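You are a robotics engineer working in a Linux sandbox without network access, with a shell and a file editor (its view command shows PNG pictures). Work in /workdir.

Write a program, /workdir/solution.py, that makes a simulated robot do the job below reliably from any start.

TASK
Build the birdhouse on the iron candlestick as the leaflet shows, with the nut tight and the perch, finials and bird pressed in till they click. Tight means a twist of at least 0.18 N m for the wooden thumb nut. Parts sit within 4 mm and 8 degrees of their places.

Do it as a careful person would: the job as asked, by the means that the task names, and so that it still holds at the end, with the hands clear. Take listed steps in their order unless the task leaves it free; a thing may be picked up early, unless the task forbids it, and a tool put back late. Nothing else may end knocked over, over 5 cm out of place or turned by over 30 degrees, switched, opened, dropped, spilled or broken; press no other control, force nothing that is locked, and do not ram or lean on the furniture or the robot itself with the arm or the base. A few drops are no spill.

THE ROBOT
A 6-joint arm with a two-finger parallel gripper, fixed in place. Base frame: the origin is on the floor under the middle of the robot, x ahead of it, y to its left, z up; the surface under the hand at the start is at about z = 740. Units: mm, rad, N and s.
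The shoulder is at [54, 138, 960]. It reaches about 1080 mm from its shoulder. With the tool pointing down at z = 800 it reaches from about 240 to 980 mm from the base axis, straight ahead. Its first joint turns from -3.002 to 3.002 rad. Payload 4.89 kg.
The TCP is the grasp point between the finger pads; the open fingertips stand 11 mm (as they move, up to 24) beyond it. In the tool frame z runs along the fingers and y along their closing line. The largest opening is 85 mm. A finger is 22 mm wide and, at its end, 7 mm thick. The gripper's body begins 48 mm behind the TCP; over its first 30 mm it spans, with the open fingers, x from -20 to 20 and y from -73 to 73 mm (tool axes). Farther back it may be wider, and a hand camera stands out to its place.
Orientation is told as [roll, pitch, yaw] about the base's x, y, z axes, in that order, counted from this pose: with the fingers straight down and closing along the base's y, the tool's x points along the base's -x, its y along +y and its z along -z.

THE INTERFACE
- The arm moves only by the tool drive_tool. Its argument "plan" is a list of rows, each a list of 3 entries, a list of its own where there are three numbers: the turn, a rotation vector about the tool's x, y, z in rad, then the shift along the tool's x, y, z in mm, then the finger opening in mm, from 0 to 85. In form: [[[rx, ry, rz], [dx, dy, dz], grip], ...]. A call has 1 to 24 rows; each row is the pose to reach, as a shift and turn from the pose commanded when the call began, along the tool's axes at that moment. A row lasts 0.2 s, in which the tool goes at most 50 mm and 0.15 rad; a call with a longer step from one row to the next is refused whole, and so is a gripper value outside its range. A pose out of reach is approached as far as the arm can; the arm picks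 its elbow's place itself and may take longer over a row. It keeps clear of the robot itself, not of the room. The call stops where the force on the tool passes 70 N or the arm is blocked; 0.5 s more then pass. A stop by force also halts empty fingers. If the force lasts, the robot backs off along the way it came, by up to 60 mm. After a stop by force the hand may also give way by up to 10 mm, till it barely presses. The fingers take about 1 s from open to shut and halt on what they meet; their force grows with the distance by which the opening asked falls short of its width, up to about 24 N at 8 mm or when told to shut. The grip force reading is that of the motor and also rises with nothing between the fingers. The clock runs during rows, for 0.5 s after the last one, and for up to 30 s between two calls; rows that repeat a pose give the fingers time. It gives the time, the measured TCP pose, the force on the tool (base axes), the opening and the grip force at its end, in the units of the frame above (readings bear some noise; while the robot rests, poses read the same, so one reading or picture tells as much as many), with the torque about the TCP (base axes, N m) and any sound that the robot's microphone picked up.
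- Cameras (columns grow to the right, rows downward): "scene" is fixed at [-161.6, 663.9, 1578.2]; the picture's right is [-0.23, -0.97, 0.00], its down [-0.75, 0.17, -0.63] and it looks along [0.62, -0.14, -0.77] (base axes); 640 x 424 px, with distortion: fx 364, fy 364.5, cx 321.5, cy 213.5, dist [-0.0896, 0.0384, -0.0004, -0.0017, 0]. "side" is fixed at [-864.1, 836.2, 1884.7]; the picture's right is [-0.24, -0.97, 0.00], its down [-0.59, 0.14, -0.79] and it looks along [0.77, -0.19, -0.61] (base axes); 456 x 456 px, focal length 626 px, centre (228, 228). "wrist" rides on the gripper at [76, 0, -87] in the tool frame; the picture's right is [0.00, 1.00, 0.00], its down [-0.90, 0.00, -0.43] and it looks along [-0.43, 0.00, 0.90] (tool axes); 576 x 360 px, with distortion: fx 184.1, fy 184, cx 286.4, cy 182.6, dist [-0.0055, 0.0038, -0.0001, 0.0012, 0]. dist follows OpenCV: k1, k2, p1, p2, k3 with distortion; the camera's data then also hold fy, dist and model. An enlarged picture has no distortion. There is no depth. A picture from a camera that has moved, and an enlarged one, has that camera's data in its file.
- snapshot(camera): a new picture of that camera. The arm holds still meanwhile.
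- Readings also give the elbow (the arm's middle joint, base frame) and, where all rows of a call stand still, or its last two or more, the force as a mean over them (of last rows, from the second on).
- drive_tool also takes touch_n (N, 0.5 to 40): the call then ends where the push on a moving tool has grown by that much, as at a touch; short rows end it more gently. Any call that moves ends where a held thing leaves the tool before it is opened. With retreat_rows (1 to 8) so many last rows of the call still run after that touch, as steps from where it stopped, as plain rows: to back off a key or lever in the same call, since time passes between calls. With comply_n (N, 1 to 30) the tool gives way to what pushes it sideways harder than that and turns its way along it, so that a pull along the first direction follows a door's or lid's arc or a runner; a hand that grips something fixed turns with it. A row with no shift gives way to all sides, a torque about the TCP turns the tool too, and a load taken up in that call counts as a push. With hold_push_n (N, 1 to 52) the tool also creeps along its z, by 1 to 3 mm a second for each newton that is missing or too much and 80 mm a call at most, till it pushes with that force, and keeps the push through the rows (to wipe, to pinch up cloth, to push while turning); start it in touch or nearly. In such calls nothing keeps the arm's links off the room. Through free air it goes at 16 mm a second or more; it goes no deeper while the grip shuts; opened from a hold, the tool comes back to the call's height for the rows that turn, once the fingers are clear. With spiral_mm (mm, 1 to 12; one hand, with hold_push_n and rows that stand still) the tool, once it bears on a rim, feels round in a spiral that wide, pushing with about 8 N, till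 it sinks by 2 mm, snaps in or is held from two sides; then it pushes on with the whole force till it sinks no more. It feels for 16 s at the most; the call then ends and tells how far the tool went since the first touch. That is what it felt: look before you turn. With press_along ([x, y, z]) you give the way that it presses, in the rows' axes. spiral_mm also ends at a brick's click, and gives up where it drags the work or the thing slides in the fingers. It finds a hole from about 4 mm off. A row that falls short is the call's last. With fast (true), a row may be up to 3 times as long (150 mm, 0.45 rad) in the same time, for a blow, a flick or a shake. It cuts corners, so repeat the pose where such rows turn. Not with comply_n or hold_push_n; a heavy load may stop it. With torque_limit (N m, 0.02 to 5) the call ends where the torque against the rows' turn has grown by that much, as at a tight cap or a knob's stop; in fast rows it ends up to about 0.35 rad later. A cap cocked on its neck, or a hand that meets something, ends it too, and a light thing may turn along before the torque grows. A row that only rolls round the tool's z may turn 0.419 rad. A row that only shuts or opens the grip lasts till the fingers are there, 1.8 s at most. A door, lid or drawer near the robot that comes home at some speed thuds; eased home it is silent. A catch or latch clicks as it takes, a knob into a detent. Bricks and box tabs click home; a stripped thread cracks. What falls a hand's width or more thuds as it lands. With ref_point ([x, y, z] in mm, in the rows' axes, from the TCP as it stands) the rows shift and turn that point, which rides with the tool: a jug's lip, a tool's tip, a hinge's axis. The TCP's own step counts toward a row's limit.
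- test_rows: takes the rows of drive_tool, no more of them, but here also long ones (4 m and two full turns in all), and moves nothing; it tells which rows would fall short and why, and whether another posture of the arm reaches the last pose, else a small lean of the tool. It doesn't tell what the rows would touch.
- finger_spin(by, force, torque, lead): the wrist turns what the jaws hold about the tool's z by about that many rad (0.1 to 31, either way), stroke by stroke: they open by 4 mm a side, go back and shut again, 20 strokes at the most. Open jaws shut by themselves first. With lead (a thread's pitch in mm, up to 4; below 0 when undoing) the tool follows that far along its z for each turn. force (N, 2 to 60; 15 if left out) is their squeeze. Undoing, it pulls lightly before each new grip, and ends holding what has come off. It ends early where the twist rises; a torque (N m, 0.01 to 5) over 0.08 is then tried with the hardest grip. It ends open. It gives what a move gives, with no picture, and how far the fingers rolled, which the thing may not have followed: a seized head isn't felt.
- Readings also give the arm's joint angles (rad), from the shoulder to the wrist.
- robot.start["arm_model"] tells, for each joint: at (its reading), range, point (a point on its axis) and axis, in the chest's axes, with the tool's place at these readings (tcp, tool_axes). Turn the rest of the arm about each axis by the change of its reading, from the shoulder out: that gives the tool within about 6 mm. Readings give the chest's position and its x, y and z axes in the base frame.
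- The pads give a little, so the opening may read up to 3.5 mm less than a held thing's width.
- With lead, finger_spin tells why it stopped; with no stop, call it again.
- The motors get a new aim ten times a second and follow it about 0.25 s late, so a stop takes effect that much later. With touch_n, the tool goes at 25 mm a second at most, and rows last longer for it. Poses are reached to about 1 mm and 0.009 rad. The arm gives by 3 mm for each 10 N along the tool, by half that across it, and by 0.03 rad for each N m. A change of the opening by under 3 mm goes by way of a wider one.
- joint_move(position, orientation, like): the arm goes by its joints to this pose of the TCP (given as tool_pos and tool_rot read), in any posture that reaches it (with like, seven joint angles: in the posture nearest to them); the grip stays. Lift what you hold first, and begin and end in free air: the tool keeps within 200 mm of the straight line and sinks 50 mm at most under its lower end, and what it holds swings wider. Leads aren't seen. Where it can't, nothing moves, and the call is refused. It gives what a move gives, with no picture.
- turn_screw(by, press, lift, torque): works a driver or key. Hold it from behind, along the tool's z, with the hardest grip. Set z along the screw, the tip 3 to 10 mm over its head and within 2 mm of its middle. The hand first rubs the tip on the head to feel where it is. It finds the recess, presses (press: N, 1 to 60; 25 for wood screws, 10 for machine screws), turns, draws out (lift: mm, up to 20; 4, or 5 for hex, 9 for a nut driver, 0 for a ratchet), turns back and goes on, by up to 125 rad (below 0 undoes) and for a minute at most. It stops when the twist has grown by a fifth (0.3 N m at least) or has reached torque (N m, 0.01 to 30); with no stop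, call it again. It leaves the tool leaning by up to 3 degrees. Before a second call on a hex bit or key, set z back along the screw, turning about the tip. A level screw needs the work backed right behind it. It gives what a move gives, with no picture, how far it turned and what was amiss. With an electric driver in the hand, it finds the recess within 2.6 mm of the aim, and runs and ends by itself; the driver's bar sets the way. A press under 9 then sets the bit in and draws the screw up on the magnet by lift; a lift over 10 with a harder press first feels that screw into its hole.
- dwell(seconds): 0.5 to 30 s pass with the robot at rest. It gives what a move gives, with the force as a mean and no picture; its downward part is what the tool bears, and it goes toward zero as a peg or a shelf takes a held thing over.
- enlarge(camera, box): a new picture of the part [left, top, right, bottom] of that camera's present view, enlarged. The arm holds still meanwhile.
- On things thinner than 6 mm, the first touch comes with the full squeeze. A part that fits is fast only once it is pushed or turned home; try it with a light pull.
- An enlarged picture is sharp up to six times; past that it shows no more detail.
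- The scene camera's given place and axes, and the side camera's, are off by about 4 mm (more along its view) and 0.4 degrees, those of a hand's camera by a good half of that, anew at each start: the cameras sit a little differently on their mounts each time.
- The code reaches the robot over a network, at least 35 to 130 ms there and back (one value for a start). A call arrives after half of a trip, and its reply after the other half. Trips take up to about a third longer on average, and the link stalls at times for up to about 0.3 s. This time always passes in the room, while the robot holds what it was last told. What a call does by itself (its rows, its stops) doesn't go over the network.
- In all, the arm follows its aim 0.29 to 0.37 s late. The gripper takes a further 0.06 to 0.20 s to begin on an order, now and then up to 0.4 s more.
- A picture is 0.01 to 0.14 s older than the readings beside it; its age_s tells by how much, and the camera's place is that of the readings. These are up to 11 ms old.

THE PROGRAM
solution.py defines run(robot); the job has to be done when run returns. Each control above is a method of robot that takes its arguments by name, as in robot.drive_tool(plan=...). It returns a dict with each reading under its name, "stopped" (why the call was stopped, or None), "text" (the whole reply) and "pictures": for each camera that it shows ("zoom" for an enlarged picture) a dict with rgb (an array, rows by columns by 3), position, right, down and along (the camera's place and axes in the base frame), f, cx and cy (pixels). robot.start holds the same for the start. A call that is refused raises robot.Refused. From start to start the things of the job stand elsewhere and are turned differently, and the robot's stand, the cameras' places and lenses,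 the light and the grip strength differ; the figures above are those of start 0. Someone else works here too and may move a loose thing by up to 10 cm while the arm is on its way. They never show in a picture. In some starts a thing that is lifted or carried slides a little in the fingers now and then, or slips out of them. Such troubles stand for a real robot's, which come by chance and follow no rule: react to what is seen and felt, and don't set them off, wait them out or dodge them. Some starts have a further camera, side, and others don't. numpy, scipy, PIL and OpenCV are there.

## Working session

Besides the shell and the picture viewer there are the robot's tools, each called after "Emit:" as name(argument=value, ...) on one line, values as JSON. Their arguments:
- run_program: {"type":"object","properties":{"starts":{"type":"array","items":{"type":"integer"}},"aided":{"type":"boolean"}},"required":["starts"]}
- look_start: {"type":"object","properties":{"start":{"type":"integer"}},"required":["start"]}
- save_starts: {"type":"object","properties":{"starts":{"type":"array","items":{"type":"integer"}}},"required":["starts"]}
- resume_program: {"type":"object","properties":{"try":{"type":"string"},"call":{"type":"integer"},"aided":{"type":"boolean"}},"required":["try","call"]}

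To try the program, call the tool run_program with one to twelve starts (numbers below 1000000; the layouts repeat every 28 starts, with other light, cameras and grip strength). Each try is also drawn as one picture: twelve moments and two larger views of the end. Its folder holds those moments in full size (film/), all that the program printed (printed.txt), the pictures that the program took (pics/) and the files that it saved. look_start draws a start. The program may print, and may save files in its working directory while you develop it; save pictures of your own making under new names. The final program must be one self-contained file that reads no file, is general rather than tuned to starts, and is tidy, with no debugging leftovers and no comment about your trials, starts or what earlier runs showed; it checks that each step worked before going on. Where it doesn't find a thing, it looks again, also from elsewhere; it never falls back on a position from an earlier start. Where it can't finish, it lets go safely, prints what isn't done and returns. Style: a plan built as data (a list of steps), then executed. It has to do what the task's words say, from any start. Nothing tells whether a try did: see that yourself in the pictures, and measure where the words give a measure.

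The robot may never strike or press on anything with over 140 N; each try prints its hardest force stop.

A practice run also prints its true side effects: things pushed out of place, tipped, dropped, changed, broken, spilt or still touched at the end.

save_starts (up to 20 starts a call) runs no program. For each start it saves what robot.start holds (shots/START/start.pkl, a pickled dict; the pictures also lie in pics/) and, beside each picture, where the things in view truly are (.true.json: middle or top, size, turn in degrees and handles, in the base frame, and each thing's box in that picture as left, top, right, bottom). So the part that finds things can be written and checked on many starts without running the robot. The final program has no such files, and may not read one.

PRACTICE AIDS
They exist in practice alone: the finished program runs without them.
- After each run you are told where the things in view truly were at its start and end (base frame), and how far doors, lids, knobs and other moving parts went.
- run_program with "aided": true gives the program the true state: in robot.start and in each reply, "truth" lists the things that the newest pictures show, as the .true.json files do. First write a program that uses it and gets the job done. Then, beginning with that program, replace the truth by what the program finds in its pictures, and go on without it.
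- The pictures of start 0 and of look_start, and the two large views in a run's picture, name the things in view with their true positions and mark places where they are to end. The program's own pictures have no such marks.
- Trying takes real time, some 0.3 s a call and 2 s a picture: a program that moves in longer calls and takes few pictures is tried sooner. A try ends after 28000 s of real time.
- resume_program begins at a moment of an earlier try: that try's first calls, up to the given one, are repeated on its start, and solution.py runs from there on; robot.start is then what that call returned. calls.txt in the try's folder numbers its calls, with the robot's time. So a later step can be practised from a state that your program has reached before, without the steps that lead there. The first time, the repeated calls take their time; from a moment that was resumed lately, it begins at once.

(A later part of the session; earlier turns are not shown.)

```bash
cd /workdir; cat src/e_plan.py; sed -n 1,330p src/f_build.py
```

```text
# ---------------------------------------------------------------- the plan

@dataclass(eq=False)
class Spot:
    """A place for a part: on which thing (None: the table) and where on it.

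    The part slides in by the depth along its own z, and may lean about its x by the play while it does. Over the
    last stretch it is guided, so that it may be let go there and sinks home by itself.
    """
    base: str | None
    pose: Pose
    depth: float = 0.0
    play: float = 0.0
    guided: float = 3.0


@dataclass(eq=False)
class Step:
    label: str
    shape: Shape
    spot: Spot
    finish: str = "set"


NUT_SPOT = Spot("floor", at(), STUD_Z - SEAT_Z)
PLAN = [
    Step("the floor on the candlestick", FLOOR, Spot("candlestick", at(z=SEAT_Z), 21)),
    Step("the nut", NUT, NUT_SPOT, "screw"),
    Step("the back gable", BACK_GABLE, Spot("floor", at(0, GABLE_Y, 0, 180), 11, 3)),
    Step("the front gable", FRONT_GABLE, Spot("floor", at(0, -GABLE_Y), 11, 3)),
    *[Step("a side wall", WALL, Spot("floor", at(x, 0, 0, 90), 84, guided=45)) for x in (WALL_X, -WALL_X)],
    Step("the perch", PERCH, Spot("front gable", at(0, -6, PERCH_Z) @ turn("x", 90), 11), "click"),
    *[Step("a picket", PICKET, Spot("floor", at(x, PICKET_Y, -9), 9, 3)) for x in PICKET_XS],
    Step("the roof", ROOF, Spot("floor", at(z=56.4), 16)),
    *[Step("a finial", FINIAL, Spot("roof", at(0, y, RIDGE_Z), 11), "click") for y in (FINIAL_Y, -FINIAL_Y)],
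    Step("the bird", BIRD, Spot("roof", at(z=RIDGE_Z), 11), "click"),
]

# Where each part stands in its rack or tray.
HOMES = {name: Spot(group[0][0], pose, 14 if shape is WALL else 11, 0 if group[0][1] is TRAY else 3)
         for group in GROUPS for name, shape, pose in group[1:]}


# ---------------------------------------------------------------- grasps

APPROACH_GAP, RELEASE_GAP, SLOT_GAP = 16.0, 7.0, 6.0


@dataclass(eq=False)
class Grasp:
    """The tool's pose in a part's frame, the width held, and how much less it is liked than the best.

    In a tippy grasp, on the rim of a board or on a round body, the part can lean towards either pad. In a slotted
    one the fingers stand in slots of the part.
    """
    tool: Pose
    width: float
    cost: float = 0.0
    tippy: bool = False
    slotted: bool = False

    def opening(self, gap):
        return min(85.0, self.width + (SLOT_GAP if self.slotted else gap))


def both(*angles):
    return sorted({s * a for a in angles for s in (-1, 1)})


def pinches(point, beyond, width, tilts=(0,), leans=(0,), yaw=0, cost=0.0):
    """Grasps whose fingertips pass a point of the part by some way, with the hand either way round.

    Untilted, the fingers point down and close along y, turned by the yaw. The hand tilts about the closing line
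    and leans across it.
    """
    reach = fingertip(width) - beyond
    return [Grasp(at(*point, yaw) @ turn("y", tilt) @ turn("x", lean) @ at(z=reach, yaw=flip) @ DOWN,
                  width, cost + (tilt / 35) ** 2 + abs(lean) / 8)
            for tilt in tilts for lean in leans for flip in (0, 180)]


def edge_pinches(point, thickness, tilts, leans):
    """Grasps on the rim of a board with the hand leaning: so shallow that the board wedges without turning."""
    grasps = []
    for tilt, lean in itertools.product(tilts, leans):
        a = math.radians(abs(lean))
        depth = thickness * max(0.58, math.tan(a + 0.08))
        middle = np.array(point) + turn("y", tilt) @ (-Z * depth / 2)
        grasps += pinches(middle, (depth * math.cos(a) - thickness * math.sin(a)) / 2,
                          thickness * math.cos(a) + depth * math.sin(a), [tilt], [lean], cost=3 + (lean / 20) ** 2)
    return [replace(grasp, tippy=True) for grasp in grasps]


def low_pinches(points, up, closing, width, tilts=both(0, 32, 45, 58), cost=3.0, **kind):
    """Grasps for a part that lies with one of its directions up: the pads reach down to a point and no farther."""
    grasps = []
    for (rank, point), grasp in itertools.product(enumerate(points), pinches((0, 0, 0), 0, width, tilts)):
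        corners = grasp.tool @ np.concatenate(pads(width))
        lowest = corners[corners[:, 2] < corners[:, 2].min() + 0.3].mean(0)
        tool = Pose(point, np.c_[np.cross(closing, up), closing, up]) @ grasp.tool.moved(-lowest)
        grasps.append(Grasp(tool, width, cost + grasp.cost + rank / 2, **kind))
    return grasps


def grid(xs, ys, zs):
    return list(itertools.product(xs, ys, zs))


EAVES, SLOPE, SPINE = (turn("y", angle) @ X for angle in (45, -45, -5.8))
GABLE_GRASPS = [
    *pinches((0, 0, 107), 11, 12, both(0, 15, 30, 45)),
    *[g for s in (-1, 1) for g in pinches((s * 18, 0, 84), 6, 12, (s * 15, s * 30, s * 45), cost=1)],
    *[g for s in (-1, 1) for g in pinches((s * 26, 0, 80), 4, 12, (s * 60, s * 68, s * 76), cost=1)],
    *edge_pinches((0, 0, PEAK_Z), 12, both(0, 20, 40), both(5, 10, 15, 20, 25, 30, 35)),
    *low_pinches(grid((-WALL_X, WALL_X), [6.8], (45, 20)), Y, X, 23),
    *low_pinches(grid([0], (4, 0), (-10, -13)), -Y, X, 50),
    *low_pinches(grid([0], (-4, 0), (-10, -13)), Y, X, 50),
    *low_pinches([(0, 0, 6)], -Z, Y, 12, both(0, 30, 60))]
GRASPS = {
    FLOOR: [*low_pinches([(0, 0, -6)], Z, Y, 71.4, both(0, 15, 30, 45), 0, slotted=True),
            *low_pinches([(0, 0, -6)], -Z, Y, 71.4, both(0, 45), slotted=True),
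            *pinches((0, -63.2, 8), 5.5, 40, yaw=90, cost=3), *pinches((0, -63.2, 8), 5.5, 16.5, cost=4),
            *pinches((0, -63.2, 8), 2, 40, both(15, 30), yaw=90, cost=4)],
    NUT: [*pinches((0, 0, 9), 6, 34), *low_pinches([(0, 0, 3)], Z, Y, 34, both(20, 45, 55)),
          *low_pinches([(0, 0, 14)], -Z, Y, 34), *low_pinches([(-6, 0, 9)], X, Y, 34, [0])],
    BACK_GABLE: GABLE_GRASPS,
    FRONT_GABLE: GABLE_GRASPS,
    WALL: [*[g for x in (-15, 0, 15) for g in pinches((x, 0, 66), 10, 6, both(0, 12, 24, 36), cost=abs(x) / 20)],
           *edge_pinches((0, 0, 77), 6, [0], both(5, 10, 15, 20, 25)),
           *pinches((24, 0, 66), 6, 6, (30, 45, 60, 75), cost=2),
           *low_pinches(grid([0], (-1.2, 0.3), (52, 38.5, 66)), Y, X, 70.6),
           *low_pinches(grid((0, 22), (-1.2, 0.3), [38.5]), Y, Z, 77, cost=5)],
    PERCH: [*pinches((0, 0, 33.2), 8, 16, (30, 38, 45)), *low_pinches(grid((-6, -3.5), [0], [31]), X, Y, 16),
            *low_pinches([(-3.5, 0, 17)], X, Y, 10, both(0, 15), cost=5)],
    PICKET: [*pinches((0, 0, 36), 8, 6), *pinches((0, 0, 35), 4, 6, both(15, 25, 35)),
             *pinches((0, 0, 34), 1.5, 6, both(45, 55)), *pinches((0, 0, 29), 0, 14, both(50, 60), yaw=90),
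             *low_pinches(grid([0], (-1.2, 0.3), (32, 20, 8)), Y, X, 14),
             *low_pinches(grid((-4.5, 0), [0], (32, 14)), X, Y, 6)],
    ROOF: [*pinches((0, 0, 83), 9, 19, both(0, 15, 30), yaw=90),
           *[g for y in (-35, 35) for g in pinches((0, y, 83), 3, 19, both(45, 58), yaw=90, cost=2)],
           *low_pinches(grid([50], (0, -40, 40), [19.4]), EAVES, SLOPE, 5.4, both(0, 45))],
    FINIAL: [*pinches((0, 0, 17), 9, 17, both(0, 12, 24, 36)), *low_pinches(grid((-6.5, -4), [0], [16]), X, Y, 17)],
    BIRD: [*[replace(g, tippy=True) for g in pinches((1.7, 0, 20.8), 9, 23, both(0, 15, 30), both(0, 8, 16))],
           *[g for s in (-1, 1) for g in low_pinches(grid([-4.7], (-7 * s, -4.5 * s), [31.5]), s * Y, SPINE, 57.4)],
           *[g for s in (-1, 1) for g in low_pinches([(0, -3 * s, -4)], s * Y, X, 13.6, [0], 6)]],
}


@functools.cache
def grasps_of(shape):
    """The grasps of a part at which the hand touches it with the pads alone, the best first."""
    part = Thing("part", shape, Pose())
    return sorted((g for g in GRASPS[shape] if g.slotted or hand_at(g.tool, g.opening(4)).gap(part, 1) > 0.5),
                  key=lambda g: g.cost)


# ---------------------------------------------------------------- keeping clear

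LINK_RADIUS = 62.0
MISS_COST, SLOT_COST, TABLE_COST = 2.0, 6.0, 14.0


def back_off(tool, distance):
    """The pose that far back along the fingers, drawn in as far as the arm's reach demands."""
    return drawn_in(tool @ at(z=-distance))


def posture_cost(tool):
    """Prefers a wrist far from its stop, the camera uppermost, and fingers that point away from the robot."""
    if tool.R[2, 2] > 0.2 or not reachable(tool):
        return math.inf
    joints, slack = joints_for(tool)
    return ((joints[5] / 3) ** 4 + max(0, -tool.R[2, 0]) + max(0, 1 - slack / 12)
            + 0.5 * math.hypot(*tool.R[:2, 2]) - 0.5 * tool.R[:, 2] @ outward(tool.p))


def arch(start, goal, room):
    """The lowest way up, across and down that keeps clear, and how far it falls short of the room that is wanted.

    The room that is wanted grows with the distance from the ends.
    """
    ends = [(pose, room(pose)) for pose in (start, goal)]
    scant, best = min(3, *(gap for _, gap in ends)) - 1.5, (-12.0, [])
    for height in max(start.p[2], goal.p[2]) + np.arange(0, 330, 30):
        up, down = [start, *rise(start, height)], [goal, *rise(goal, height)][::-1]
        legs, spare = [up[1:], swing(up[-1], down[0]), down[1:]], 0.0
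        for pose in itertools.takewhile(lambda _: spare > best[0], itertools.chain(*legs)):
            wanted = min(25, *(gap - 1 + 0.2 * math.dist(pose.p, end.p) for end, gap in ends))
            gap = room(pose, wanted)
            spare = min(spare, gap - wanted if gap > scant else -math.inf)
        best = max(best, (spare, legs), key=lambda b: b[0])
        if best[0] > -0.1:
            break
    return best


def way_up(end, room):
    """Short steps from a pose, always on from the roomiest place yet reached, till the hand can rise freely."""
    scant, ways, tried = min(3, room(end)) - 1.5, {(0, 0, 0): (0.0, [end])}, {(0, 0, 0)}
    while ways and len(tried) < 900:
        cell = max(ways, key=lambda c: ways[c][0])
        way = ways.pop(cell)[1]
        if all(room(pose, 16) >= 16 for pose in (way[-1], *rise(way[-1], end.p[2] + 220))):
            return way
        for near in {tuple(np.add(cell, step)) for step in grid((-1, 0, 1), (-1, 0, 1), (0, 1))} - tried:
            tried.add(near)
            pose = end.moved(8 * np.array(near))
            gap = room(pose) if reachable(pose) else scant
            if gap > scant:
                ways[near] = (gap + 0.5 * near[2], way + [pose])
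    return [end]


@dataclass
class Stance:
    """How a part stands in a spot while it is held: how it leans, and which of its like sides is which."""
    cost: float
    lean: Pose = None
    same: Pose = None


@dataclass
class Move:
    """With which grasp, opening and stance to pick a part up, and where to take it."""
    cost: float
    grasp: Grasp = None
    opening: float = 0.0
    stance: Stance = None
    spot: Spot = None


class Scene:
    """Where the things on the table are, and how the hand can move among them."""

    def __init__(self, table):
        self.table, self.things, self.spots, self.area = table, {}, dict(HOMES), None
        self.misses = collections.Counter()

    def others(self, *things):
        names = {thing.name for thing in things if thing}
        return [t for t in self.things.values() if t.name not in names]

    def carrier(self, thing):
        spot = self.spots.get(thing.name)
        return self.carrier(self.things[spot.base]) if spot and spot.base else thing

    def group(self, thing):
        """All that stands together with a thing, the carrier first."""
        carrier = self.carrier(thing)
        return [carrier] + [t for t in self.others(carrier) if self.carrier(t) is carrier]

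    def space(self, things, motion, far):
        """The room, up to far, that things would have among the rest of the kit after a motion."""
        return min((thing.moved(motion).gap(other, far) for thing in things for other in self.others(*things)
                    if other.shape is not LEAFLET), default=far)

    def pose_of(self, spot):
        return self.things[spot.base].pose @ spot.pose if spot.base else spot.pose

    def way_out(self, spot, lean):
        return (self.pose_of(spot) @ lean).R[:, 2] if spot.depth else Z

    def free_place(self, part):
        """The roomiest point of the table amid the kit that the hand reaches with ease."""
        corners = np.concatenate([t.pose @ t.shape.points[::5] for t in self.others(part)])[:, :2]
        points = np.random.default_rng(0).dirichlet(np.full(len(self.area), 0.3), 600) @ self.area
        return np.r_[max(points, key=lambda p: np.linalg.norm(corners - p, axis=1).min()
                         - max(0, abs(polar(p)[0] - 620) - 80)), self.table]

    def room(self, tool, opening, obstacles, far, load=None):
        """The least room, up to far, round the hand, the arm's wrist and a load: (shape, pose in the hand)."""
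        bodies = [hand_at(tool, opening)] + ([Thing("load", load[0], tool @ load[1])] if load else [])
        links = arm_at(joints_for(tool)[0])[1]
        gaps = [far, links[:, 2].min() - self.table - LINK_RADIUS]
        gaps += [body.corners()[:, 2].min() - self.table for body in bodies]
        for thing in obstacles:
            gaps += [body.gap(thing, far) for body in bodies]
            gaps.append(thing.shape.distance(thing.pose.inverse() @ links, far + LINK_RADIUS) - LINK_RADIUS)
        return min(gaps)

    def crowding(self, part, out, tool, width, opening, least):
        """How cramped it is to come to a part, grasp it and draw it out, or the reverse."""
        if not reachable(tool.moved(out)):
            return math.inf
        others, room = self.others(part), 6.0
        for pose, size, obstacles in ((tool, width, others), (tool, opening, others), (tool.moved(out), width, others),
                                      (back_off(tool, 20), opening, [part, *others])):
            room = self.room(pose, size, obstacles, room)
            if room < least:
                return math.inf
        return (6 - room) / 3

    def retreat(self, tool, opening, obstacles):
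        """The hand's way back from a grasp: along the fingers, then on like that or upwards, as there is room."""
        first = back_off(tool, 20)
        enough = min(4, self.room(first, opening, obstacles, 5) - 1)
        for back, up in (65, 0), (50, 15), (35, 30), (20, 45), (20, 20):
            way = [first.towards(drawn_in(back_off(tool, back).moved(Z * up)), share) for share in (0, 1 / 3, 2 / 3, 1)]
            if all(self.room(pose, opening, obstacles, 5) >= enough for pose in way[1:]):
                return way
        return [first]

    def stance(self, part, spot, grasp, gap, least=1.5):
        """The best way for a part to stand in a spot with the hand on it."""
        pose, ways = self.pose_of(spot), []
        for lean in both(0, 0 if grasp.tippy else spot.play):
            for same in SYMMETRIES[part.shape]:
                tool = pose @ turn("x", lean) @ same @ grasp.tool
                askew = spot is NUT_SPOT and (tool.R[2, 2] > -0.998 or math.dist(tool.p[:2], pose.p[:2]) > 2.5)
                ways.append(Stance(math.inf if askew else posture_cost(tool) + abs(lean) / 5, turn("x", lean), same))
< truncated lines 311-560 >
        """Fits things to views from a first guess at their motion. Returns how well they fit, and the motion."""
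        others, frame = self.scene.others(self.lost, *things), start @ (frame or things[0].pose)
        motion, quality = fit([t.moved(start) for t in things], views, others, frame, spread, reach)
        if things != [self.held]:
            fitted = [t.moved(motion @ start) for t in things]
            quality *= math.sqrt(np.mean([view.coloured(fitted, others) for view in views]))
        return quality, motion @ start

    def adopt(self, things, matches, least=FAIR):
        """Moves the things as the best of the matches says, if that is good enough."""
        score, motion = max(matches, key=lambda m: m[0], default=(0, None))
        if score >= least:
            for thing in things:
                thing.pose = motion @ thing.pose
        return score >= least

    def search(self, things, view, region, spread=ON_TABLE, least=FAIR):
        """Looks for things about where they were, and all over a round region of the table."""
        trials = [Pose(), *[Pose(at(yaw=a) @ (6 * X)) for a in range(0, 360, 60)]]
        if any(thing.shape.colour for thing in things):
            trials += Hunt(things, [view], self.scene.others(self.lost, *things), self.scene.table).on_table(region)
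        matches = [self.match(things, [view], spread, reach, trial) for trial in trials for reach in (4, 9)]
        likes = [about(things[0].pose, same) for same in SYMMETRIES[things[0].shape]] if len(things) == 1 else [Pose()]
        matches = [(score, min((motion @ like for like in likes), key=Pose.angle)) for score, motion in matches
                   if score >= least and self.scene.space(things, motion, 1) > -4]
        return self.adopt(things, matches, least)

    def survey(self):
        """Finds the kit on the table."""
        missing = [[Thing(name, shape, at(z=TABLE_Z) @ pose) for name, shape, pose in group] for group in GROUPS]
        self.scene.things.clear()
        for number, (aside, radius) in enumerate(OVERVIEWS):
            view = self.overview(aside, radius)
            for group in list(missing):
                region, least = (self.table_point(800), 520), SURE - 0.03 * number
                if group[0].shape is LEAFLET:
                    if "wall rack" not in self.scene.things:
                        continue
                    region, least = (self.scene.things["wall rack"].pose.p + 150 * outward(region[0]), 250), FAINT
                if self.search(group, view, region, ROUGHLY_ON_TABLE, least):
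                    self.scene.things.update({t.name: t for t in group})
                    missing.remove(group)
            if not missing:
                self.scene.area = np.array([t.middle()[:2] for t in self.scene.others() if t.shape is not LEAFLET])
                return view
        raise Trouble("could not find the " + ", ".join(group[0].name for group in missing))

    def calibrate(self, overview):
        """Learns the table's height and how the cameras sit, from views of the kit with the hand turned about."""
        arm, scene, floor = self.arm, self.scene, self.scene.things["floor"]
        groups = [[scene.things[name] for name, _, _ in group] for group in GROUPS if group[0][1] is not LEAFLET]
        far = arm.look(np.concatenate([thing.corners() for group in groups for thing in group]), 10, "scene")
        views = [overview]
        for yaw, tilt, aside in (-70, 0, -20), (0, -28, 0), (0, 0, 25), (70, 0, 20):
            self.travel(viewpoint(floor.middle(), 270, polar(floor.pose.p)[1] + yaw, tilt, 10, aside))
            views.append(self.look([floor], 30))
            if self.match([floor], views[-1:], (10, 10, 5, 0.6, 0.6, 3), 14)[0] < FAIR:
                raise Trouble("the floor has been moved")
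        finger_view = arm.look(arm.fingers().corners(), 8)
        for group in GROUPS:
            carrier = scene.things[group[0][0]].pose
            for name, _, pose in group:
                scene.things[name].pose = at(*carrier.p[:2], TABLE_Z, carrier.yaw()) @ pose
        for reach in 14, 4:
            arm.mount = arm.mount @ calibrate(groups, views, finger_view, arm.fingers(), [], reach)
        if take_aim(far, [thing for group in groups for thing in group]) < FAINT:
            raise Trouble("the fixed camera does not show the kit as the hand's camera does")
        arm.mount = arm.mount @ calibrate(groups, views, finger_view, arm.fingers(), [far], 3)
        arm.fixed, scene.table = far.camera, scene.things["candlestick"].pose.p[2]
        leaflet = [scene.things["leaflet"]]
        self.adopt(leaflet, [self.match(leaflet, [overview], ROUGHLY_ON_TABLE, reach) for reach in (4, 9)], FAINT)

    def locate(self, thing):
        """Makes sure of where a thing and all that stands with it are. Returns whether they are where they were."""
        things, before = self.scene.group(thing), thing.pose
        frame = Pose(things[0].middle())
        view, region = self.look(things, 20), (frame.p, things[0].shape.radius + 120)
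        loose = things == [thing] and thing.shape in GRASPS
        matches = [self.match(things, [view], ON_TABLE, reach, frame=frame) for reach in (3, 8)]
        unmoved = [m for m in matches if math.dist(m[1] @ frame.p, frame.p) < 3]
        found = (self.adopt(things, unmoved) or self.adopt(things, matches, SURE)
                 or self.search(things, view, region, least=SURE if loose else FAIR))
        if things[0].shape in HOLDERS:
            found = self.take_stock(things, view, found)
        if found:
            return misplacement(thing, before)[0] < 12 and self.scene.carrier(thing) is things[0]
        if loose or not any(self.search(things, view, region) for view in self.scans(*region)):
            self.lost = thing if thing.shape in GRASPS and not self.held else self.lost
            raise Trouble(f"the {things[0].name} is not to be found")
        return False

    def take_stock(self, things, view, found):
        """Counts as loose the parts that do not show in their holder. Returns whether the holder is found."""
        holder, *parts = things
        found = found or self.adopt(things, [self.match([holder], [view], ON_TABLE, r) for r in (3, 8, 14)], SURE)
        for part in parts:
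            if found and view.coloured([part], self.obstacles()) < FAINT:
                self.scene.spots[part.name] = None
        return found

    def look_round(self):
        """After the hand has met something: makes sure of where the things round that place are."""
        scene, place, self.bump = self.scene, np.r_[self.bump[:2], self.scene.table + 30], None
        view = next(self.scans(place, 220), None)
        for carrier in {scene.carrier(thing) for thing in self.obstacles() if view}:
            if math.dist(carrier.middle(), place) < carrier.shape.radius + 200:
                self.search(scene.group(carrier), view, (carrier.middle(), carrier.shape.radius + 120), least=SURE)

    def sightings(self, part, views, region, spots):
        """Where a loose part may be, in the spots or anyhow over a region: (how likely, motion), the best first."""
        scene, found = self.scene, []
        top = part.shape.radius + max([scene.table] + [t.corners()[:, 2].max() for t in scene.others(part)
                                                       if math.dist(t.middle()[:2], region[0][:2]) < region[1] + 80])
        trials = [Pose(), *[scene.pose_of(spot) @ part.pose.inverse() for spot in spots],
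                  *Hunt([part], views, scene.others(part), scene.table).anywhere(region, top)]
        for trial in trials:
            score, motion = self.match([part], views, (5, 5, 5, 10, 10, 10), 4, trial, Pose(part.middle()))
            if score > FAINT and scene.is_supported(part, motion):
                found.append((score + 0.12 * any(scene.sits_in(part.moved(motion), spot) for spot in spots), motion))
        return sorted(found, key=lambda sighting: -sighting[0])

    def pin_down(self, part, spots, least):
        """Makes sure from close by of how a loose part lies, and of the things round it. Returns how well it fits."""
        scene, region = self.scene, (part.middle(), part.shape.radius + 25)
        views = list(itertools.islice(self.scans(*region), 4))
        found = self.sightings(part, views, region, spots) if views else []
        if self.adopt([part], found, least):
            upright = max((part.pose @ same for same in SYMMETRIES[part.shape]), key=lambda pose: pose.R[2, 2])
            part.pose, self.lost = squared(part.shape, upright), None
            self.settle(part, views)
            for carrier in {scene.carrier(t) for t in scene.others(part) if t.gap(part, 30) < 30}:
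                things = scene.group(carrier)
                self.adopt(things, [self.match(things, views, (3, 3, 0.3, 0.1, 0.1, 2), r) for r in (3, 8)], SURE)
            scene.spots[part.name] = scene.spot_of(part, spots)
        return found[0][0] if found else 0.0

    def settle(self, part, views):
        """Where a part all but rests on the table or on a holder, takes it that it does."""
        scene, centre = self.scene, part.pose @ part.shape.centre
        tops = [t.corners()[:, 2].max() for t in scene.others(part) if not t.shape.colour and t.gap(part, 3) < 3]
        levels = []
        for top, rest, same in itertools.product((scene.table, *tops), rests(part.shape), SYMMETRIES[part.shape]):
            tilt = Rotation.align_vectors([Z], [part.pose.R @ (rest @ same).R[2]])[0]
            drop = top + (rest @ part.shape.centre)[2] - centre[2]
            if abs(drop) < 3 and tilt.magnitude() < 0.1:
                levels.append(about(Pose(centre), Pose(Z * drop, tilt.as_matrix())))
        free = self.match([part], views, (1, 1, 1, 1, 1, 1), 2, frame=Pose(centre))[0]
        spread = (2, 2, 0.01, 0.01, 0.01, 3)
        self.adopt([part], [self.match([part], views, spread, 3, level, Pose(centre)) for level in levels], 0.8 * free)

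    def recover(self, goal):
        """Finds the lost part: first round where it was last, then farther and farther off."""
        scene, part, last, searched, doubtful = self.scene, self.lost, self.lost.pose, [], []
        spots = [spot for spot in (goal, *scene.stations(part)) if spot.base]
        scene.spots[part.name], self.arm.grip = None, 85

        def found_in(views, region):
            part.pose = last
            for score, motion in self.sightings(part, views, region, spots)[:12]:
                part.pose = motion @ last
                if score > FAIR and all(math.dist(part.middle(), t.middle()) > part.shape.radius for _, t in doubtful):
                    doubtful.append((self.pin_down(part, spots, SURE), part.moved(Pose())))
                    if not self.lost:
                        return True
            return False

        for place in sorted([part.middle()[:2], *scene.area], key=lambda p: math.dist(p, part.middle()[:2])):
            if all(math.dist(place, other) > 130 for other in searched):
                searched.append(place)
                region, views = (np.r_[place, scene.table + 30], 190), []
                for view in self.scans(*region):
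                    views.append(view)
                    if len(views) % 3 == 0 and found_in(views, region):
                        return
        score, likeliest = max(doubtful, key=lambda d: d[0], default=(0, part))
        part.pose = likeliest.pose
        if score < FAIR or self.pin_down(part, spots, FAIR) < FAIR:
            raise Failure(f"the {part.name} is lost")

    def shown_from(self, tool, things, camera="wrist"):
        """How much of the things' edges a camera would see past the hand and its load."""
        view, load = self.arm.preview(tool, camera), self.held.moved(tool @ self.arm.tool.inverse())
        return sum(t.shape.weight[view.shown(t, [*self.obstacles(), load])].sum() for t in things)

    def lookout(self, things, tool):
        """A clear pose above a tool pose, or near it, from which the things show."""
        poses = [drawn_in(tool.moved(Z * up)) for up in (45, 90)]
        poses += [drawn_in(tool.moved(at(yaw=a) @ (aside, 0, up))) for aside, up in ((100, 45), (160, 90))
                  for a in range(0, 360, 45)]
        best = (0, tool)
        for pose in (p for p in poses if self.is_clear(p, 15)):
            best = max(best, (self.shown_from(pose, things) if things else math.inf, pose), key=lambda b: b[0])
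            if best[0] > 200:
                break
        return best[1]

    # -- minding the part in the hand

    def show_pose(self, lift, within):
        """A clear pose in which the fixed camera sees the part from the side of a finger.

        It is lifted by so much, and within that distance of the middle of the kit.
        """
        tool, eye, poses = self.arm.aim, self.arm.fixed.p, []
        inward = np.r_[self.scene.area.mean(0) - tool.p[:2], 0]
        point = tool.p + Z * lift + inward * max(0, 1 - within / np.linalg.norm(inward))
        point -= outward(point) * max(0, polar(point)[0] - 760)
        ray = (eye - point) / np.linalg.norm(eye - point)
        facing = at(*point, math.degrees(math.atan2(ray[1], ray[0])))
        for yaw, lean, aside in itertools.product(range(-180, 180, 20), (0, 15, 30, 45), both(0, 25)):
            pose = about(facing, turn("yx", (-lean, aside))) @ Pose(point, turn("z", yaw).R @ tool.R)
            poses.append((abs(yaw) / 900 + math.hypot(lean, aside) / 60 - min(0.7, abs(pose.R[:, 1] @ ray)) * 2, pose))
        for _, pose in sorted(poses, key=lambda p: p[0]):
            links = arm_at(joints_for(pose)[0])[1] - point
            hidden = (np.linalg.norm(np.cross(links, ray), axis=1) < LINK_RADIUS + 10) & (links @ ray > 0)
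            if not hidden.any() and self.is_clear(pose, 18):
                part = self.held.moved(pose @ self.arm.tool.inverse())
                if self.shown_from(pose, [part], "scene") > 8 + 0.4 * part.shape.radius:
                    return pose
        return None

    def examine(self):
        """Finds how the part sits in the fingers, from the hand's camera and the fixed one together."""
        arm, part = self.arm, self.held
        poses = (self.show_pose(lift, within) for lift in (40, 50, 70, 100, 140) for within in (240, 500))
        for least, pose in zip((SURE, SURE, FAIR), filter(None, poses)):
            self.travel(pose)
            near, frame = self.look([part], 15), arm.tool @ at(z=15)
            far = arm.look(part.corners(), 15, "scene")
            spread = (4, 1, 4, 6 if self.grasp.tippy else 1.5, 8, 0.003 if self.grasp.width < FLAT else 3)
            matches = [self.match([part], [near, far], spread, 3, frame=frame)]
            if matches[0][0] < SURE + 0.2:
                slides = [about(frame, at(x, 0, z) @ turn("y", angle))
                          for x, z, angle in grid(range(-12, 13, 3), range(-9, 22, 3), range(-90, 91, 2))]
```

```bash
cd /workdir; sed -n 1,100p src/f_build.py
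```

```text
# ---------------------------------------------------------------- building

SURE, FAIR, FAINT = 0.52, 0.38, 0.25
OVERVIEWS = ((0, 750), (0, 600), (18, 700), (-18, 700), (10, 880), (-10, 880))
SCANS = ((0, -10, 0), (50, -20, 0), (-50, -20, 0), (0, -10, 45), (0, -10, -45), (0, 15, 0))
NUDGES = ((0, 0), (0, 1.6), (0, -1.6), (1.6, 0), (-1.6, 0))
GABLE_LEANS = (4.5, 6.5, 2.5)
PUSHES = (5, 5, 8, 12, 12, 12, 12)
FLAT = 13.0  # The pads set anything thinner square to themselves.
ATTEMPTS, TRIES, SHIFTS, MISSES = 30, 8, 8, 2


class Builder:
    def __init__(self, robot):
        self.robot, self.arm, self.scene = robot, Arm(robot), Scene(TABLE_Z)
        self.held, self.grasp, self.snug, self.lost, self.bump = None, None, 0.0, None, None
        self.built, self.shifts = {}, collections.Counter()
        eye, along = self.arm.fixed.p, self.arm.fixed.R[:, 2]
        self.bearing = polar(eye + along * (TABLE_Z - eye[2]) / along[2])[1]

    # -- going about

    def load(self):
        return self.held and (self.held.shape, self.grasp.tool.inverse())

    def go(self, poses, stride, **options):
        """Follows the poses, minding the part in the hand. Returns whether the hand was stopped."""
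        stopped = self.arm.follow(poses, stride, **options)
        self.mind_part()
        return bool(stopped)

    def move_to(self, goal):
        """Takes the hand a short way, straight to a pose, and makes sure that it gets there."""
        for _ in range(3):
            self.go([goal], 8)
            if math.dist(self.arm.tool.p, goal.p) < 4:
                return
        raise Trouble("the arm falls short")

    def mind_part(self, least=1.5):
        """Keeps track of the part in the hand. It has slipped out if the fingers have closed to under the least."""
        if self.held:
            self.held.pose = self.arm.tool @ self.grasp.tool.inverse()
            if self.arm.opening < least or "left the tool" in (self.arm.reply["stopped"] or ""):
                self.lost = self.held
                self.withdraw(self.arm.opening + RELEASE_GAP)
                raise Trouble(f"the {self.lost.name} slipped out")

    def obstacles(self):
        return self.scene.others(self.held, self.lost)

    def is_clear(self, tool, room):
        return reachable(tool) and self.scene.room(tool, self.arm.grip, self.obstacles(), room, self.load()) >= room

    def travel(self, goal):
        """Takes the hand to a pose. A part is carried low for as much of the way as is clear."""
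        arm, low = self.arm, []
        if self.held and goal.p[2] > arm.aim.p[2] + 60:
            low = swing(arm.aim, goal.moved(Z * (arm.aim.p[2] - goal.p[2])))
            low = list(itertools.takewhile(lambda pose: self.is_clear(pose, 15), low))
            while low and not self.is_clear(low[-1], 35):
                low.pop()
        start, opening = low[-1] if low else arm.aim, max(arm.opening, arm.grip)
        for leg in (low, *self.scene.route(start, goal, opening, self.obstacles(), self.load())):
            way, guard = [arm.aim, *leg], {} if all(self.is_clear(pose, 6) for pose in leg) else {"touch_n": 8}
            if leg and (self.go(leg, 30 if self.held else 45, **guard) or np.linalg.norm(arm.force) > 6):
                self.bump, done = arm.tool.p, np.argmin([math.dist(pose.p, arm.tool.p) for pose in way])
                self.go(way[:max(1, done)][:-3:-1], 12)
                raise Trouble("the hand was stopped on its way")

    # -- finding things

    def look(self, things, margin=12.0):
        self.arm.rest()
        self.mind_part()
        return self.arm.look(np.concatenate([t.corners() for t in things]), margin)

    def table_point(self, radius, aside=0.0):
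        return at(*SHOULDER[:2], self.scene.table, self.bearing + aside) @ (X * radius)

    def overview(self, aside, radius):
        self.travel(viewpoint(self.table_point(radius, aside), 660, self.bearing + aside, -20, 15))
        self.arm.rest()
        return self.arm.panorama()

    def scans(self, middle, radius):
        """Views of a round patch, each from elsewhere."""
        patch = Thing("patch", Shape([lathe((radius, -20), (radius, 20))]), Pose(middle))
        for yaw, tilt, aside in SCANS:
            pose = drawn_in(viewpoint(middle, 200 + radius, polar(middle)[1] + yaw, tilt, 20, aside))
            for pose in (p for p in (pose, *rise(pose, pose.p[2] + 150)) if self.is_clear(p, 30)):
                self.travel(pose)
                yield self.look([patch], 0)
                break

    def match(self, things, views, spread, reach, start=Pose(), frame=None):
        """Fits things to views from a first guess at their motion. Returns how well they fit, and the motion."""
        others, frame = self.scene.others(self.lost, *things), start @ (frame or things[0].pose)
        motion, quality = fit([t.moved(start) for t in things], views, others, frame, spread, reach)
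        if things != [self.held]:
```

```bash
cd /workdir; sed -n 330,672p src/f_build.py
```

```text
                          for x, z, angle in grid(range(-12, 13, 3), range(-9, 22, 3), range(-90, 91, 2))]
                slides = Hunt([part], [near, far], self.obstacles(), self.scene.table).among(slides)
                slides += [about(frame, turn("x", angle)) for angle in both(5, 10, 16) if self.grasp.tippy]
                others = [self.match([part], [near, far], spread, 4, slide, frame) for slide in slides]
                best = max(others, key=lambda m: m[0])[1]
                others += [self.match([part], [near, far], spread, reach, best, frame) for reach in (5, 9, 14)]
                matches += [m for m in others if m[0] > matches[0][0] + 0.05]
            if self.adopt([part], matches, least):
                self.grasp = replace(self.grasp, tool=part.pose.inverse() @ arm.tool)
                self.snug = self.snugness(near)
                return
        raise Trouble(f"the {part.name} cannot be made out in the fingers")

    def snugness(self, view):
        """How well the view bears out that the part sits in the fingers as it did."""
        return self.match([self.held], [view], (0.3, 0.3, 0.3, 0.7, 0.7, 0.7), 1.2, frame=self.arm.tool @ at(z=15))[0]

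    def has_slid(self):
        """Looks whether the part still sits in the fingers as it did, and examines it if that is in doubt."""
        score, before = self.snugness(self.look([self.held], 15)), self.grasp.tool
        if score >= 0.8 * self.snug:
            return False
        self.examine()
        if misplacement(self.held, self.arm.tool @ before.inverse())[0] < 1.5:
            self.snug = min(self.snug, score)
        return True

    # -- handling parts

    def drag(self, thing, tool, way):
        """Slides a thing, and all that stands in it, over the table with the fingertips pressed on its top."""
        arm, hold = self.arm, thing.pose.inverse() @ tool
        arm.grip = 0
        self.travel(self.scene.retreat(tool.moved(Z * 6), 1, self.obstacles())[-1])
        if not self.locate(thing):
            raise Trouble(f"the {thing.name} has been moved")
        self.shifts[thing.name] += thing.shape not in GRASPS
        tool = thing.pose @ hold
        self.go(self.scene.retreat(tool.moved(Z * 6), 1, self.obstacles())[::-1], 12)
        if not self.go([tool.moved(Z * 6)], 5, touch_n=4) and self.go([tool.moved(-Z * 5)], 2, touch_n=3):
            force = 4 if thing.shape in GRASPS else 10
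            self.go([arm.aim.moved(way)], 4, hold_push_n=force, press_along=(-tool.R[2]).tolist())
            for moved in self.scene.group(thing):
                moved.pose = moved.pose.moved((arm.tool.p - tool.p) * (1, 1, 0))
        above = Pose(np.r_[arm.aim.p[:2], max(arm.aim.p[2], tool.p[2]) + 8], tool.R)
        self.go([above, *self.scene.retreat(above, 1, self.obstacles())], 12)

    def pick(self, part, move):
        """Grasps a part and draws it out of its spot."""
        arm, grasp, stance = self.arm, move.grasp, move.stance
        arm.grip = move.opening

        def tool():
            return part.pose @ stance.lean @ stance.same @ grasp.tool

        self.travel(self.scene.retreat(tool(), move.opening, self.obstacles())[-1])
        planned = tool()
        if not self.locate(part) or (planned.inverse() @ tool()).angle() > 8:
            raise Trouble(f"the {part.name} has been moved")
        self.go(self.scene.retreat(tool(), move.opening, self.obstacles())[-2::-1], 20)
        planned = tool()
        blocked = self.go([planned], 5, touch_n=6) and math.dist(arm.tool.p, planned.p) > 2.5
        if not blocked:
            level = at(*part.pose.p, part.pose.yaw())
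            self.adopt([part], [self.match([part], [self.look([part])], (1.5, 1.5, 0.3, 2, 1, 1.5), 3, frame=level)])
            blocked = math.dist(tool().p, planned.p) > 5
        for _ in range(3):
            if not blocked and math.dist(tool().p, arm.tool.p) > 1:
                self.go([tool()], 5)
        if not blocked:
            arm.set_grip(0)
        if blocked or not (-4.5 < arm.opening - grasp.width < 2.5 if move.spot else arm.opening > 3):
            self.scene.misses.update({(part.name, grasp): 1, part.name: 1 if move.spot else MISSES + 1})
            self.withdraw(move.opening)
            self.lost = part
            raise Trouble(f"the {part.name} could not be grasped")
        source, offset = self.scene.source(part), (tool().inverse() @ arm.tool).p * (1, 0, 1)
        self.held, self.grasp = part, replace(grasp, tool=stance.same @ grasp.tool @ Pose(offset))
        self.scene.spots[part.name], self.scene.misses[part.name] = None, 0
        out = arm.aim.moved(self.scene.way_out(source, stance.lean) * (source.depth + 4))
        self.go([out, drawn_in(out.moved(Z * 8))], 6)

    def withdraw(self, opening):
        self.held = None
        self.arm.set_grip(min(85, opening))
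        self.go(self.scene.retreat(self.arm.aim, self.arm.grip, self.obstacles()), 20)

    def line_up(self, spots):
        """Carries the part to just before the first of the spots that suits the grasp as it is.

        Returns that spot, the part's pose in it and the way out of it.
        """
        scene, part = self.scene, self.held

        def choose():
            for spot in itertools.chain(spots, scene.stations(part)):
                stance = scene.stance(part, spot, self.grasp, RELEASE_GAP, 0.3)
                if stance.lean:
                    goal = scene.pose_of(spot) @ stance.lean @ stance.same
                    out = scene.way_out(spot, stance.lean)
                    return spot, goal, out, drawn_in((goal @ self.grasp.tool).moved(out * (spot.depth + 14)))
            raise Trouble(f"the {part.name} sits askew in the fingers")

        for _ in range(6):
            spot, goal, out, hover = choose()
            base = scene.things.get(spot.base)
            if base:
                self.travel(self.lookout(scene.group(base), hover))
                self.locate(base)
                if math.dist(choose()[3].p, hover.p) > 30:
                    continue
                hover = choose()[3]
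            self.travel(hover)
            if self.has_slid():
                continue
            if base and self.shown_from(hover, scene.group(base)) > 100:
                self.refine(base)
            if math.dist(choose()[3].p, hover.p) < 8:
                return choose()[:3]
        raise Trouble(f"the {part.name} could not be lined up")

    def refine(self, base):
        """Corrects the pose of what a part is about to go into; a gable or the roof has some play of its own."""
        things = self.scene.group(base)
        view = self.look(things)
        self.adopt(things, [self.match(things, [view], (2, 2, 0.3, 0.1, 0.1, 1), 3)], SURE)
        if base.shape in (FRONT_GABLE, ROOF):
            self.adopt([base], [self.match([base], [self.look([base])], (1, 1, 0.3, 1.5, 0.5, 1), 2)], SURE)

    def set(self, spot, goal, out, short=0.0, most=math.inf):
        """Slides the part into its spot by touch, or to a little short of that; where it catches, tries aside."""
        def left():
            return (self.held.pose.p - goal.p) @ out

        width = self.arm.opening
        for nudge in NUDGES:
            self.move_to((goal @ at(*nudge) @ self.grasp.tool).moved(out * (spot.depth + 6)))
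            before, touched = math.inf, False
            for push in itertools.takewhile(lambda _: short + 2 < left() < before - 0.5, PUSHES):
                before, way = left(), left() - short if short else left() + 5
                touched = self.go([self.arm.aim.moved(-out * way)], 1.2 if way < 35 else 2, touch_n=min(push, most))
                touched = touched or self.arm.force @ out > 3
                self.mind_part(width - 4)
            if left() <= short + spot.guided and (touched or short or not spot.base):
                return
            self.go([self.arm.aim.moved(out * (spot.depth + 6 - left()))], 6)
            if not touched:
                break
        self.go([drawn_in(self.arm.aim.moved(out * 10))], 10)
        raise Trouble(f"the {self.held.name} does not go in")

    def screw(self, spot, goal, out):
        """Sets the nut on the stud and spins it tight."""
        tool = (goal @ self.grasp.tool).moved(out * spot.depth)
        self.move_to(tool.moved(out * 4))
        self.go([tool.moved(-out * 4)], 2, touch_n=4)
        nut, self.held = self.held, None
        for _ in range(5):
            self.arm.spin(by=31, force=15, torque=0.25, lead=1.25)
            if self.arm.reply["stopped"]:
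                break
        if "torque" not in (self.arm.reply["stopped"] or ""):
            self.lost = nut
            self.withdraw(self.arm.opening)
            raise Trouble("the nut does not come tight")

    def click(self, spot, goal, out):
        """Sets a peg in its hole and presses till it clicks. Where a gable leans back, the peg goes along."""
        arm, base = self.arm, self.scene.things[spot.base]
        level = base.shape is FRONT_GABLE

        def leaning(degrees):
            return about(base.pose @ at(y=6), turn("x", math.degrees(math.asin(out[2])) - degrees)) if level else Pose()

        def presses_home(lean, start):
            for depth in np.arange(0, 7.5 if level else 12, 1.2):
                self.go([leaning(lean) @ start.moved(-out * depth)], 2)
                if "snap" in arm.heard or "click" in arm.heard:
                    return True
                if arm.force @ out > (5 if level else 20):
                    return False

        arm.heard = ""
        self.set(spot, goal, out, 2.5, 5)
        start = arm.aim
        if any(presses_home(lean, start) for lean in GABLE_LEANS):
            if level:
                self.go([leaning(0) @ goal @ self.grasp.tool], 2)
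            return
        self.go([start, start.moved(out * (spot.depth + 12))], 4)
        raise Trouble(f"the {self.held.name} does not click")

    def lay_down(self):
        """Lowers any part in the hand onto a free place of the table, or else where it is, and lets it go."""
        arm, part = self.arm, self.held
        if not part:
            return
        lowest = min(part.corners()[:, 2].min(), hand_at(arm.tool, arm.opening).corners()[:, 2].min())
        shift = self.scene.free_place(part) + 30 * Z - np.r_[part.middle()[:2], lowest]
        poses = [(about(Pose(part.middle()), at(yaw=yaw)) @ arm.aim).moved(shift) for yaw in range(0, 360, 30)]
        above = min(poses, key=lambda pose: posture_cost(pose) + (arm.aim.inverse() @ pose).angle() / 200
                    - self.scene.room(pose.moved(-25 * Z), arm.opening + 16, self.obstacles(), 5, self.load()))
        try:
            self.travel(above)
        except Trouble:
            if not self.held:
                raise
            self.scene.misses[part.name] = MISSES + 1
        self.go([arm.aim.moved(Z * (self.scene.table - 10 - part.corners()[:, 2].min()))], 3, touch_n=4)
        self.lost = part
        self.withdraw(arm.opening + APPROACH_GAP)

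    def check(self, part, spot):
        """Looks whether the part sits in its spot."""
        part.pose = self.scene.pose_of(spot)
        spread, view = (0.7, 0.7, 3, 0.1, 0.1, 0.1) if part.shape is NUT else (2, 2, 1, 3, 2, 2), self.look([part])
        seen = self.adopt([part], [self.match([part], [view], spread, reach) for reach in (3, 7)])
        return seen and self.scene.sits_in(part, spot)

    # -- following the plan

    def get_ready(self):
        for _ in range(3):
            try:
                self.calibrate(self.survey())
                return
            except Trouble as trouble:
                last = trouble
        raise last

    def parts_for(self, step):
        """The parts that would do for a step: one that has left its place first, then the nearest."""
        return sorted((t for t in self.scene.others(*self.built.values()) if t.shape is step.shape),
                      key=lambda t: (self.scene.spots.get(t.name) is HOMES.get(t.name), polar(t.pose.p)[0]))

    def choose_move(self, step):
        """Which part to pick up, how, and where to take it. What the hand cannot get at is shifted first."""
        scene, parts = self.scene, self.parts_for(step)
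        part, carrier = parts[0], scene.carrier(parts[0])
        baffling = carrier is part and scene.misses[part.name] >= MISSES
        move = None if baffling else scene.next_move(part, step.spot)
        if (not move or move.grasp.tippy) and carrier.shape in (GABLE_RACK, WALL_RACK):
            how = not self.shifts[carrier.name] and scene.nearer(carrier)
            if how:
                self.drag(carrier, *how)
                self.locate(carrier)
                move = scene.next_move(part, step.spot)
        for other in (parts if scene.is_vacant(step.spot) else parts[:1])[baffling:]:
            move = (move or (other is not part and scene.next_move(other, step.spot))
                    or scene.next_move(other, step.spot, RELEASE_GAP, 0.5))
            if move:
                return other, move
        self.shifts[part.name] += 1
        if self.shifts[part.name] > SHIFTS:
            raise Failure(f"the hand cannot get at the {part.name}")
        move = carrier is part and scene.misses[part.name] <= MISSES and scene.rough_move(part)
        if move:
            return part, move
        how = carrier is part and scene.into_the_open(part)
        if how:
            self.drag(part, *how)
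        self.lost, scene.misses[part.name] = part, 0
        raise Trouble(f"the hand cannot get at the {part.name}")

    def do(self, step):
        """Takes a part to its spot, by as many moves as that needs, till it is seen to sit there."""
        scene = self.scene
        if step.shape is FLOOR:
            self.face_robot(scene.things[step.spot.base])
        part = self.parts_for(step)[0]
        choices, fastened, tries, last = [], False, 0, Trouble(f"the {part.name} does not stay in its place")
        for _ in range(ATTEMPTS):
            try:
                if self.bump is not None:
                    self.look_round()
                if not choices:
                    self.lay_down()
                if self.lost:
                    self.recover(step.spot)
                spot = scene.spots.get(part.name)
                if (spot is step.spot and step.finish == "set") or (fastened and spot and spot.pose is step.spot.pose):
                    self.built[step] = part
                    return
                if tries >= TRIES:
                    break
                if not self.held:
                    (part, move), fastened = self.choose_move(step), False
                    choices = [[move.spot, step.spot], [move.spot, step.spot], []] if move.spot else []
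                    self.pick(part, move)
                if not choices:
                    continue
                wanted = choices.pop(0)
                self.examine()
                spot, goal, out = self.line_up(wanted)
                finish, tries = step.finish if spot is step.spot else "set", tries + (spot is step.spot)
                getattr(self, finish)(spot, goal, out)
                fastened = finish != "set"
                self.withdraw(max(self.arm.grip, self.grasp.opening(RELEASE_GAP)))
                if spot.base and self.check(part, spot):
                    scene.spots[part.name] = spot
                else:
                    self.lost = part
            except Trouble as trouble:
                last = trouble
        raise last

    def build(self):
        self.get_ready()
        for step in PLAN:
            self.do(step)

    def inspect(self):
        """Looks at the house from several sides, and strikes out the steps whose parts are not in their places."""
        if not self.built:
            return
        scene, house = self.scene, self.scene.group(self.built[PLAN[0]])
        views = list(itertools.islice(self.scans(house[0].pose @ (170 * Z), 135), 3))
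        self.adopt(house, [self.match(house, views, (3, 3, 0.3, 0.1, 0.1, 2), 3)])
        for step, part in list(self.built.items()):
            if sum(part.shape.weight[view.shown(part, house)].sum() for view in views) > 3 * part.shape.radius:
                seen = self.adopt([part], [self.match([part], views, (2, 2, 2, 2, 2, 2), 3)], FAINT)
                shift, angle = misplacement(part, scene.pose_of(step.spot))
                if not seen or shift > 4 or angle > 8:
                    del self.built[step]

    def stand_clear(self):
        self.go(rise(self.arm.aim, self.scene.table + 380), 30, touch_n=10)

    def face_robot(self, candlestick):
        """Of the four ways that the house can sit on the square boss, chooses the one with its front to the robot."""
        candlestick.pose = max((candlestick.pose @ same for same in SYMMETRIES[CANDLESTICK]),
                               key=lambda pose: pose.R[:, 1] @ outward(pose.p))


def run(robot):
    builder = Builder(robot)
    for stage in builder.build, builder.lay_down, builder.inspect, builder.stand_clear:
        try:
            stage()
        except (Trouble, Failure, robot.Refused) as trouble:
            print(f"Stopped: {trouble}.")
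    undone = [step.label for step in PLAN if step not in builder.built]
    print(f"Not done: {', '.join(undone)}." if undone else "The birdhouse is built.")
```

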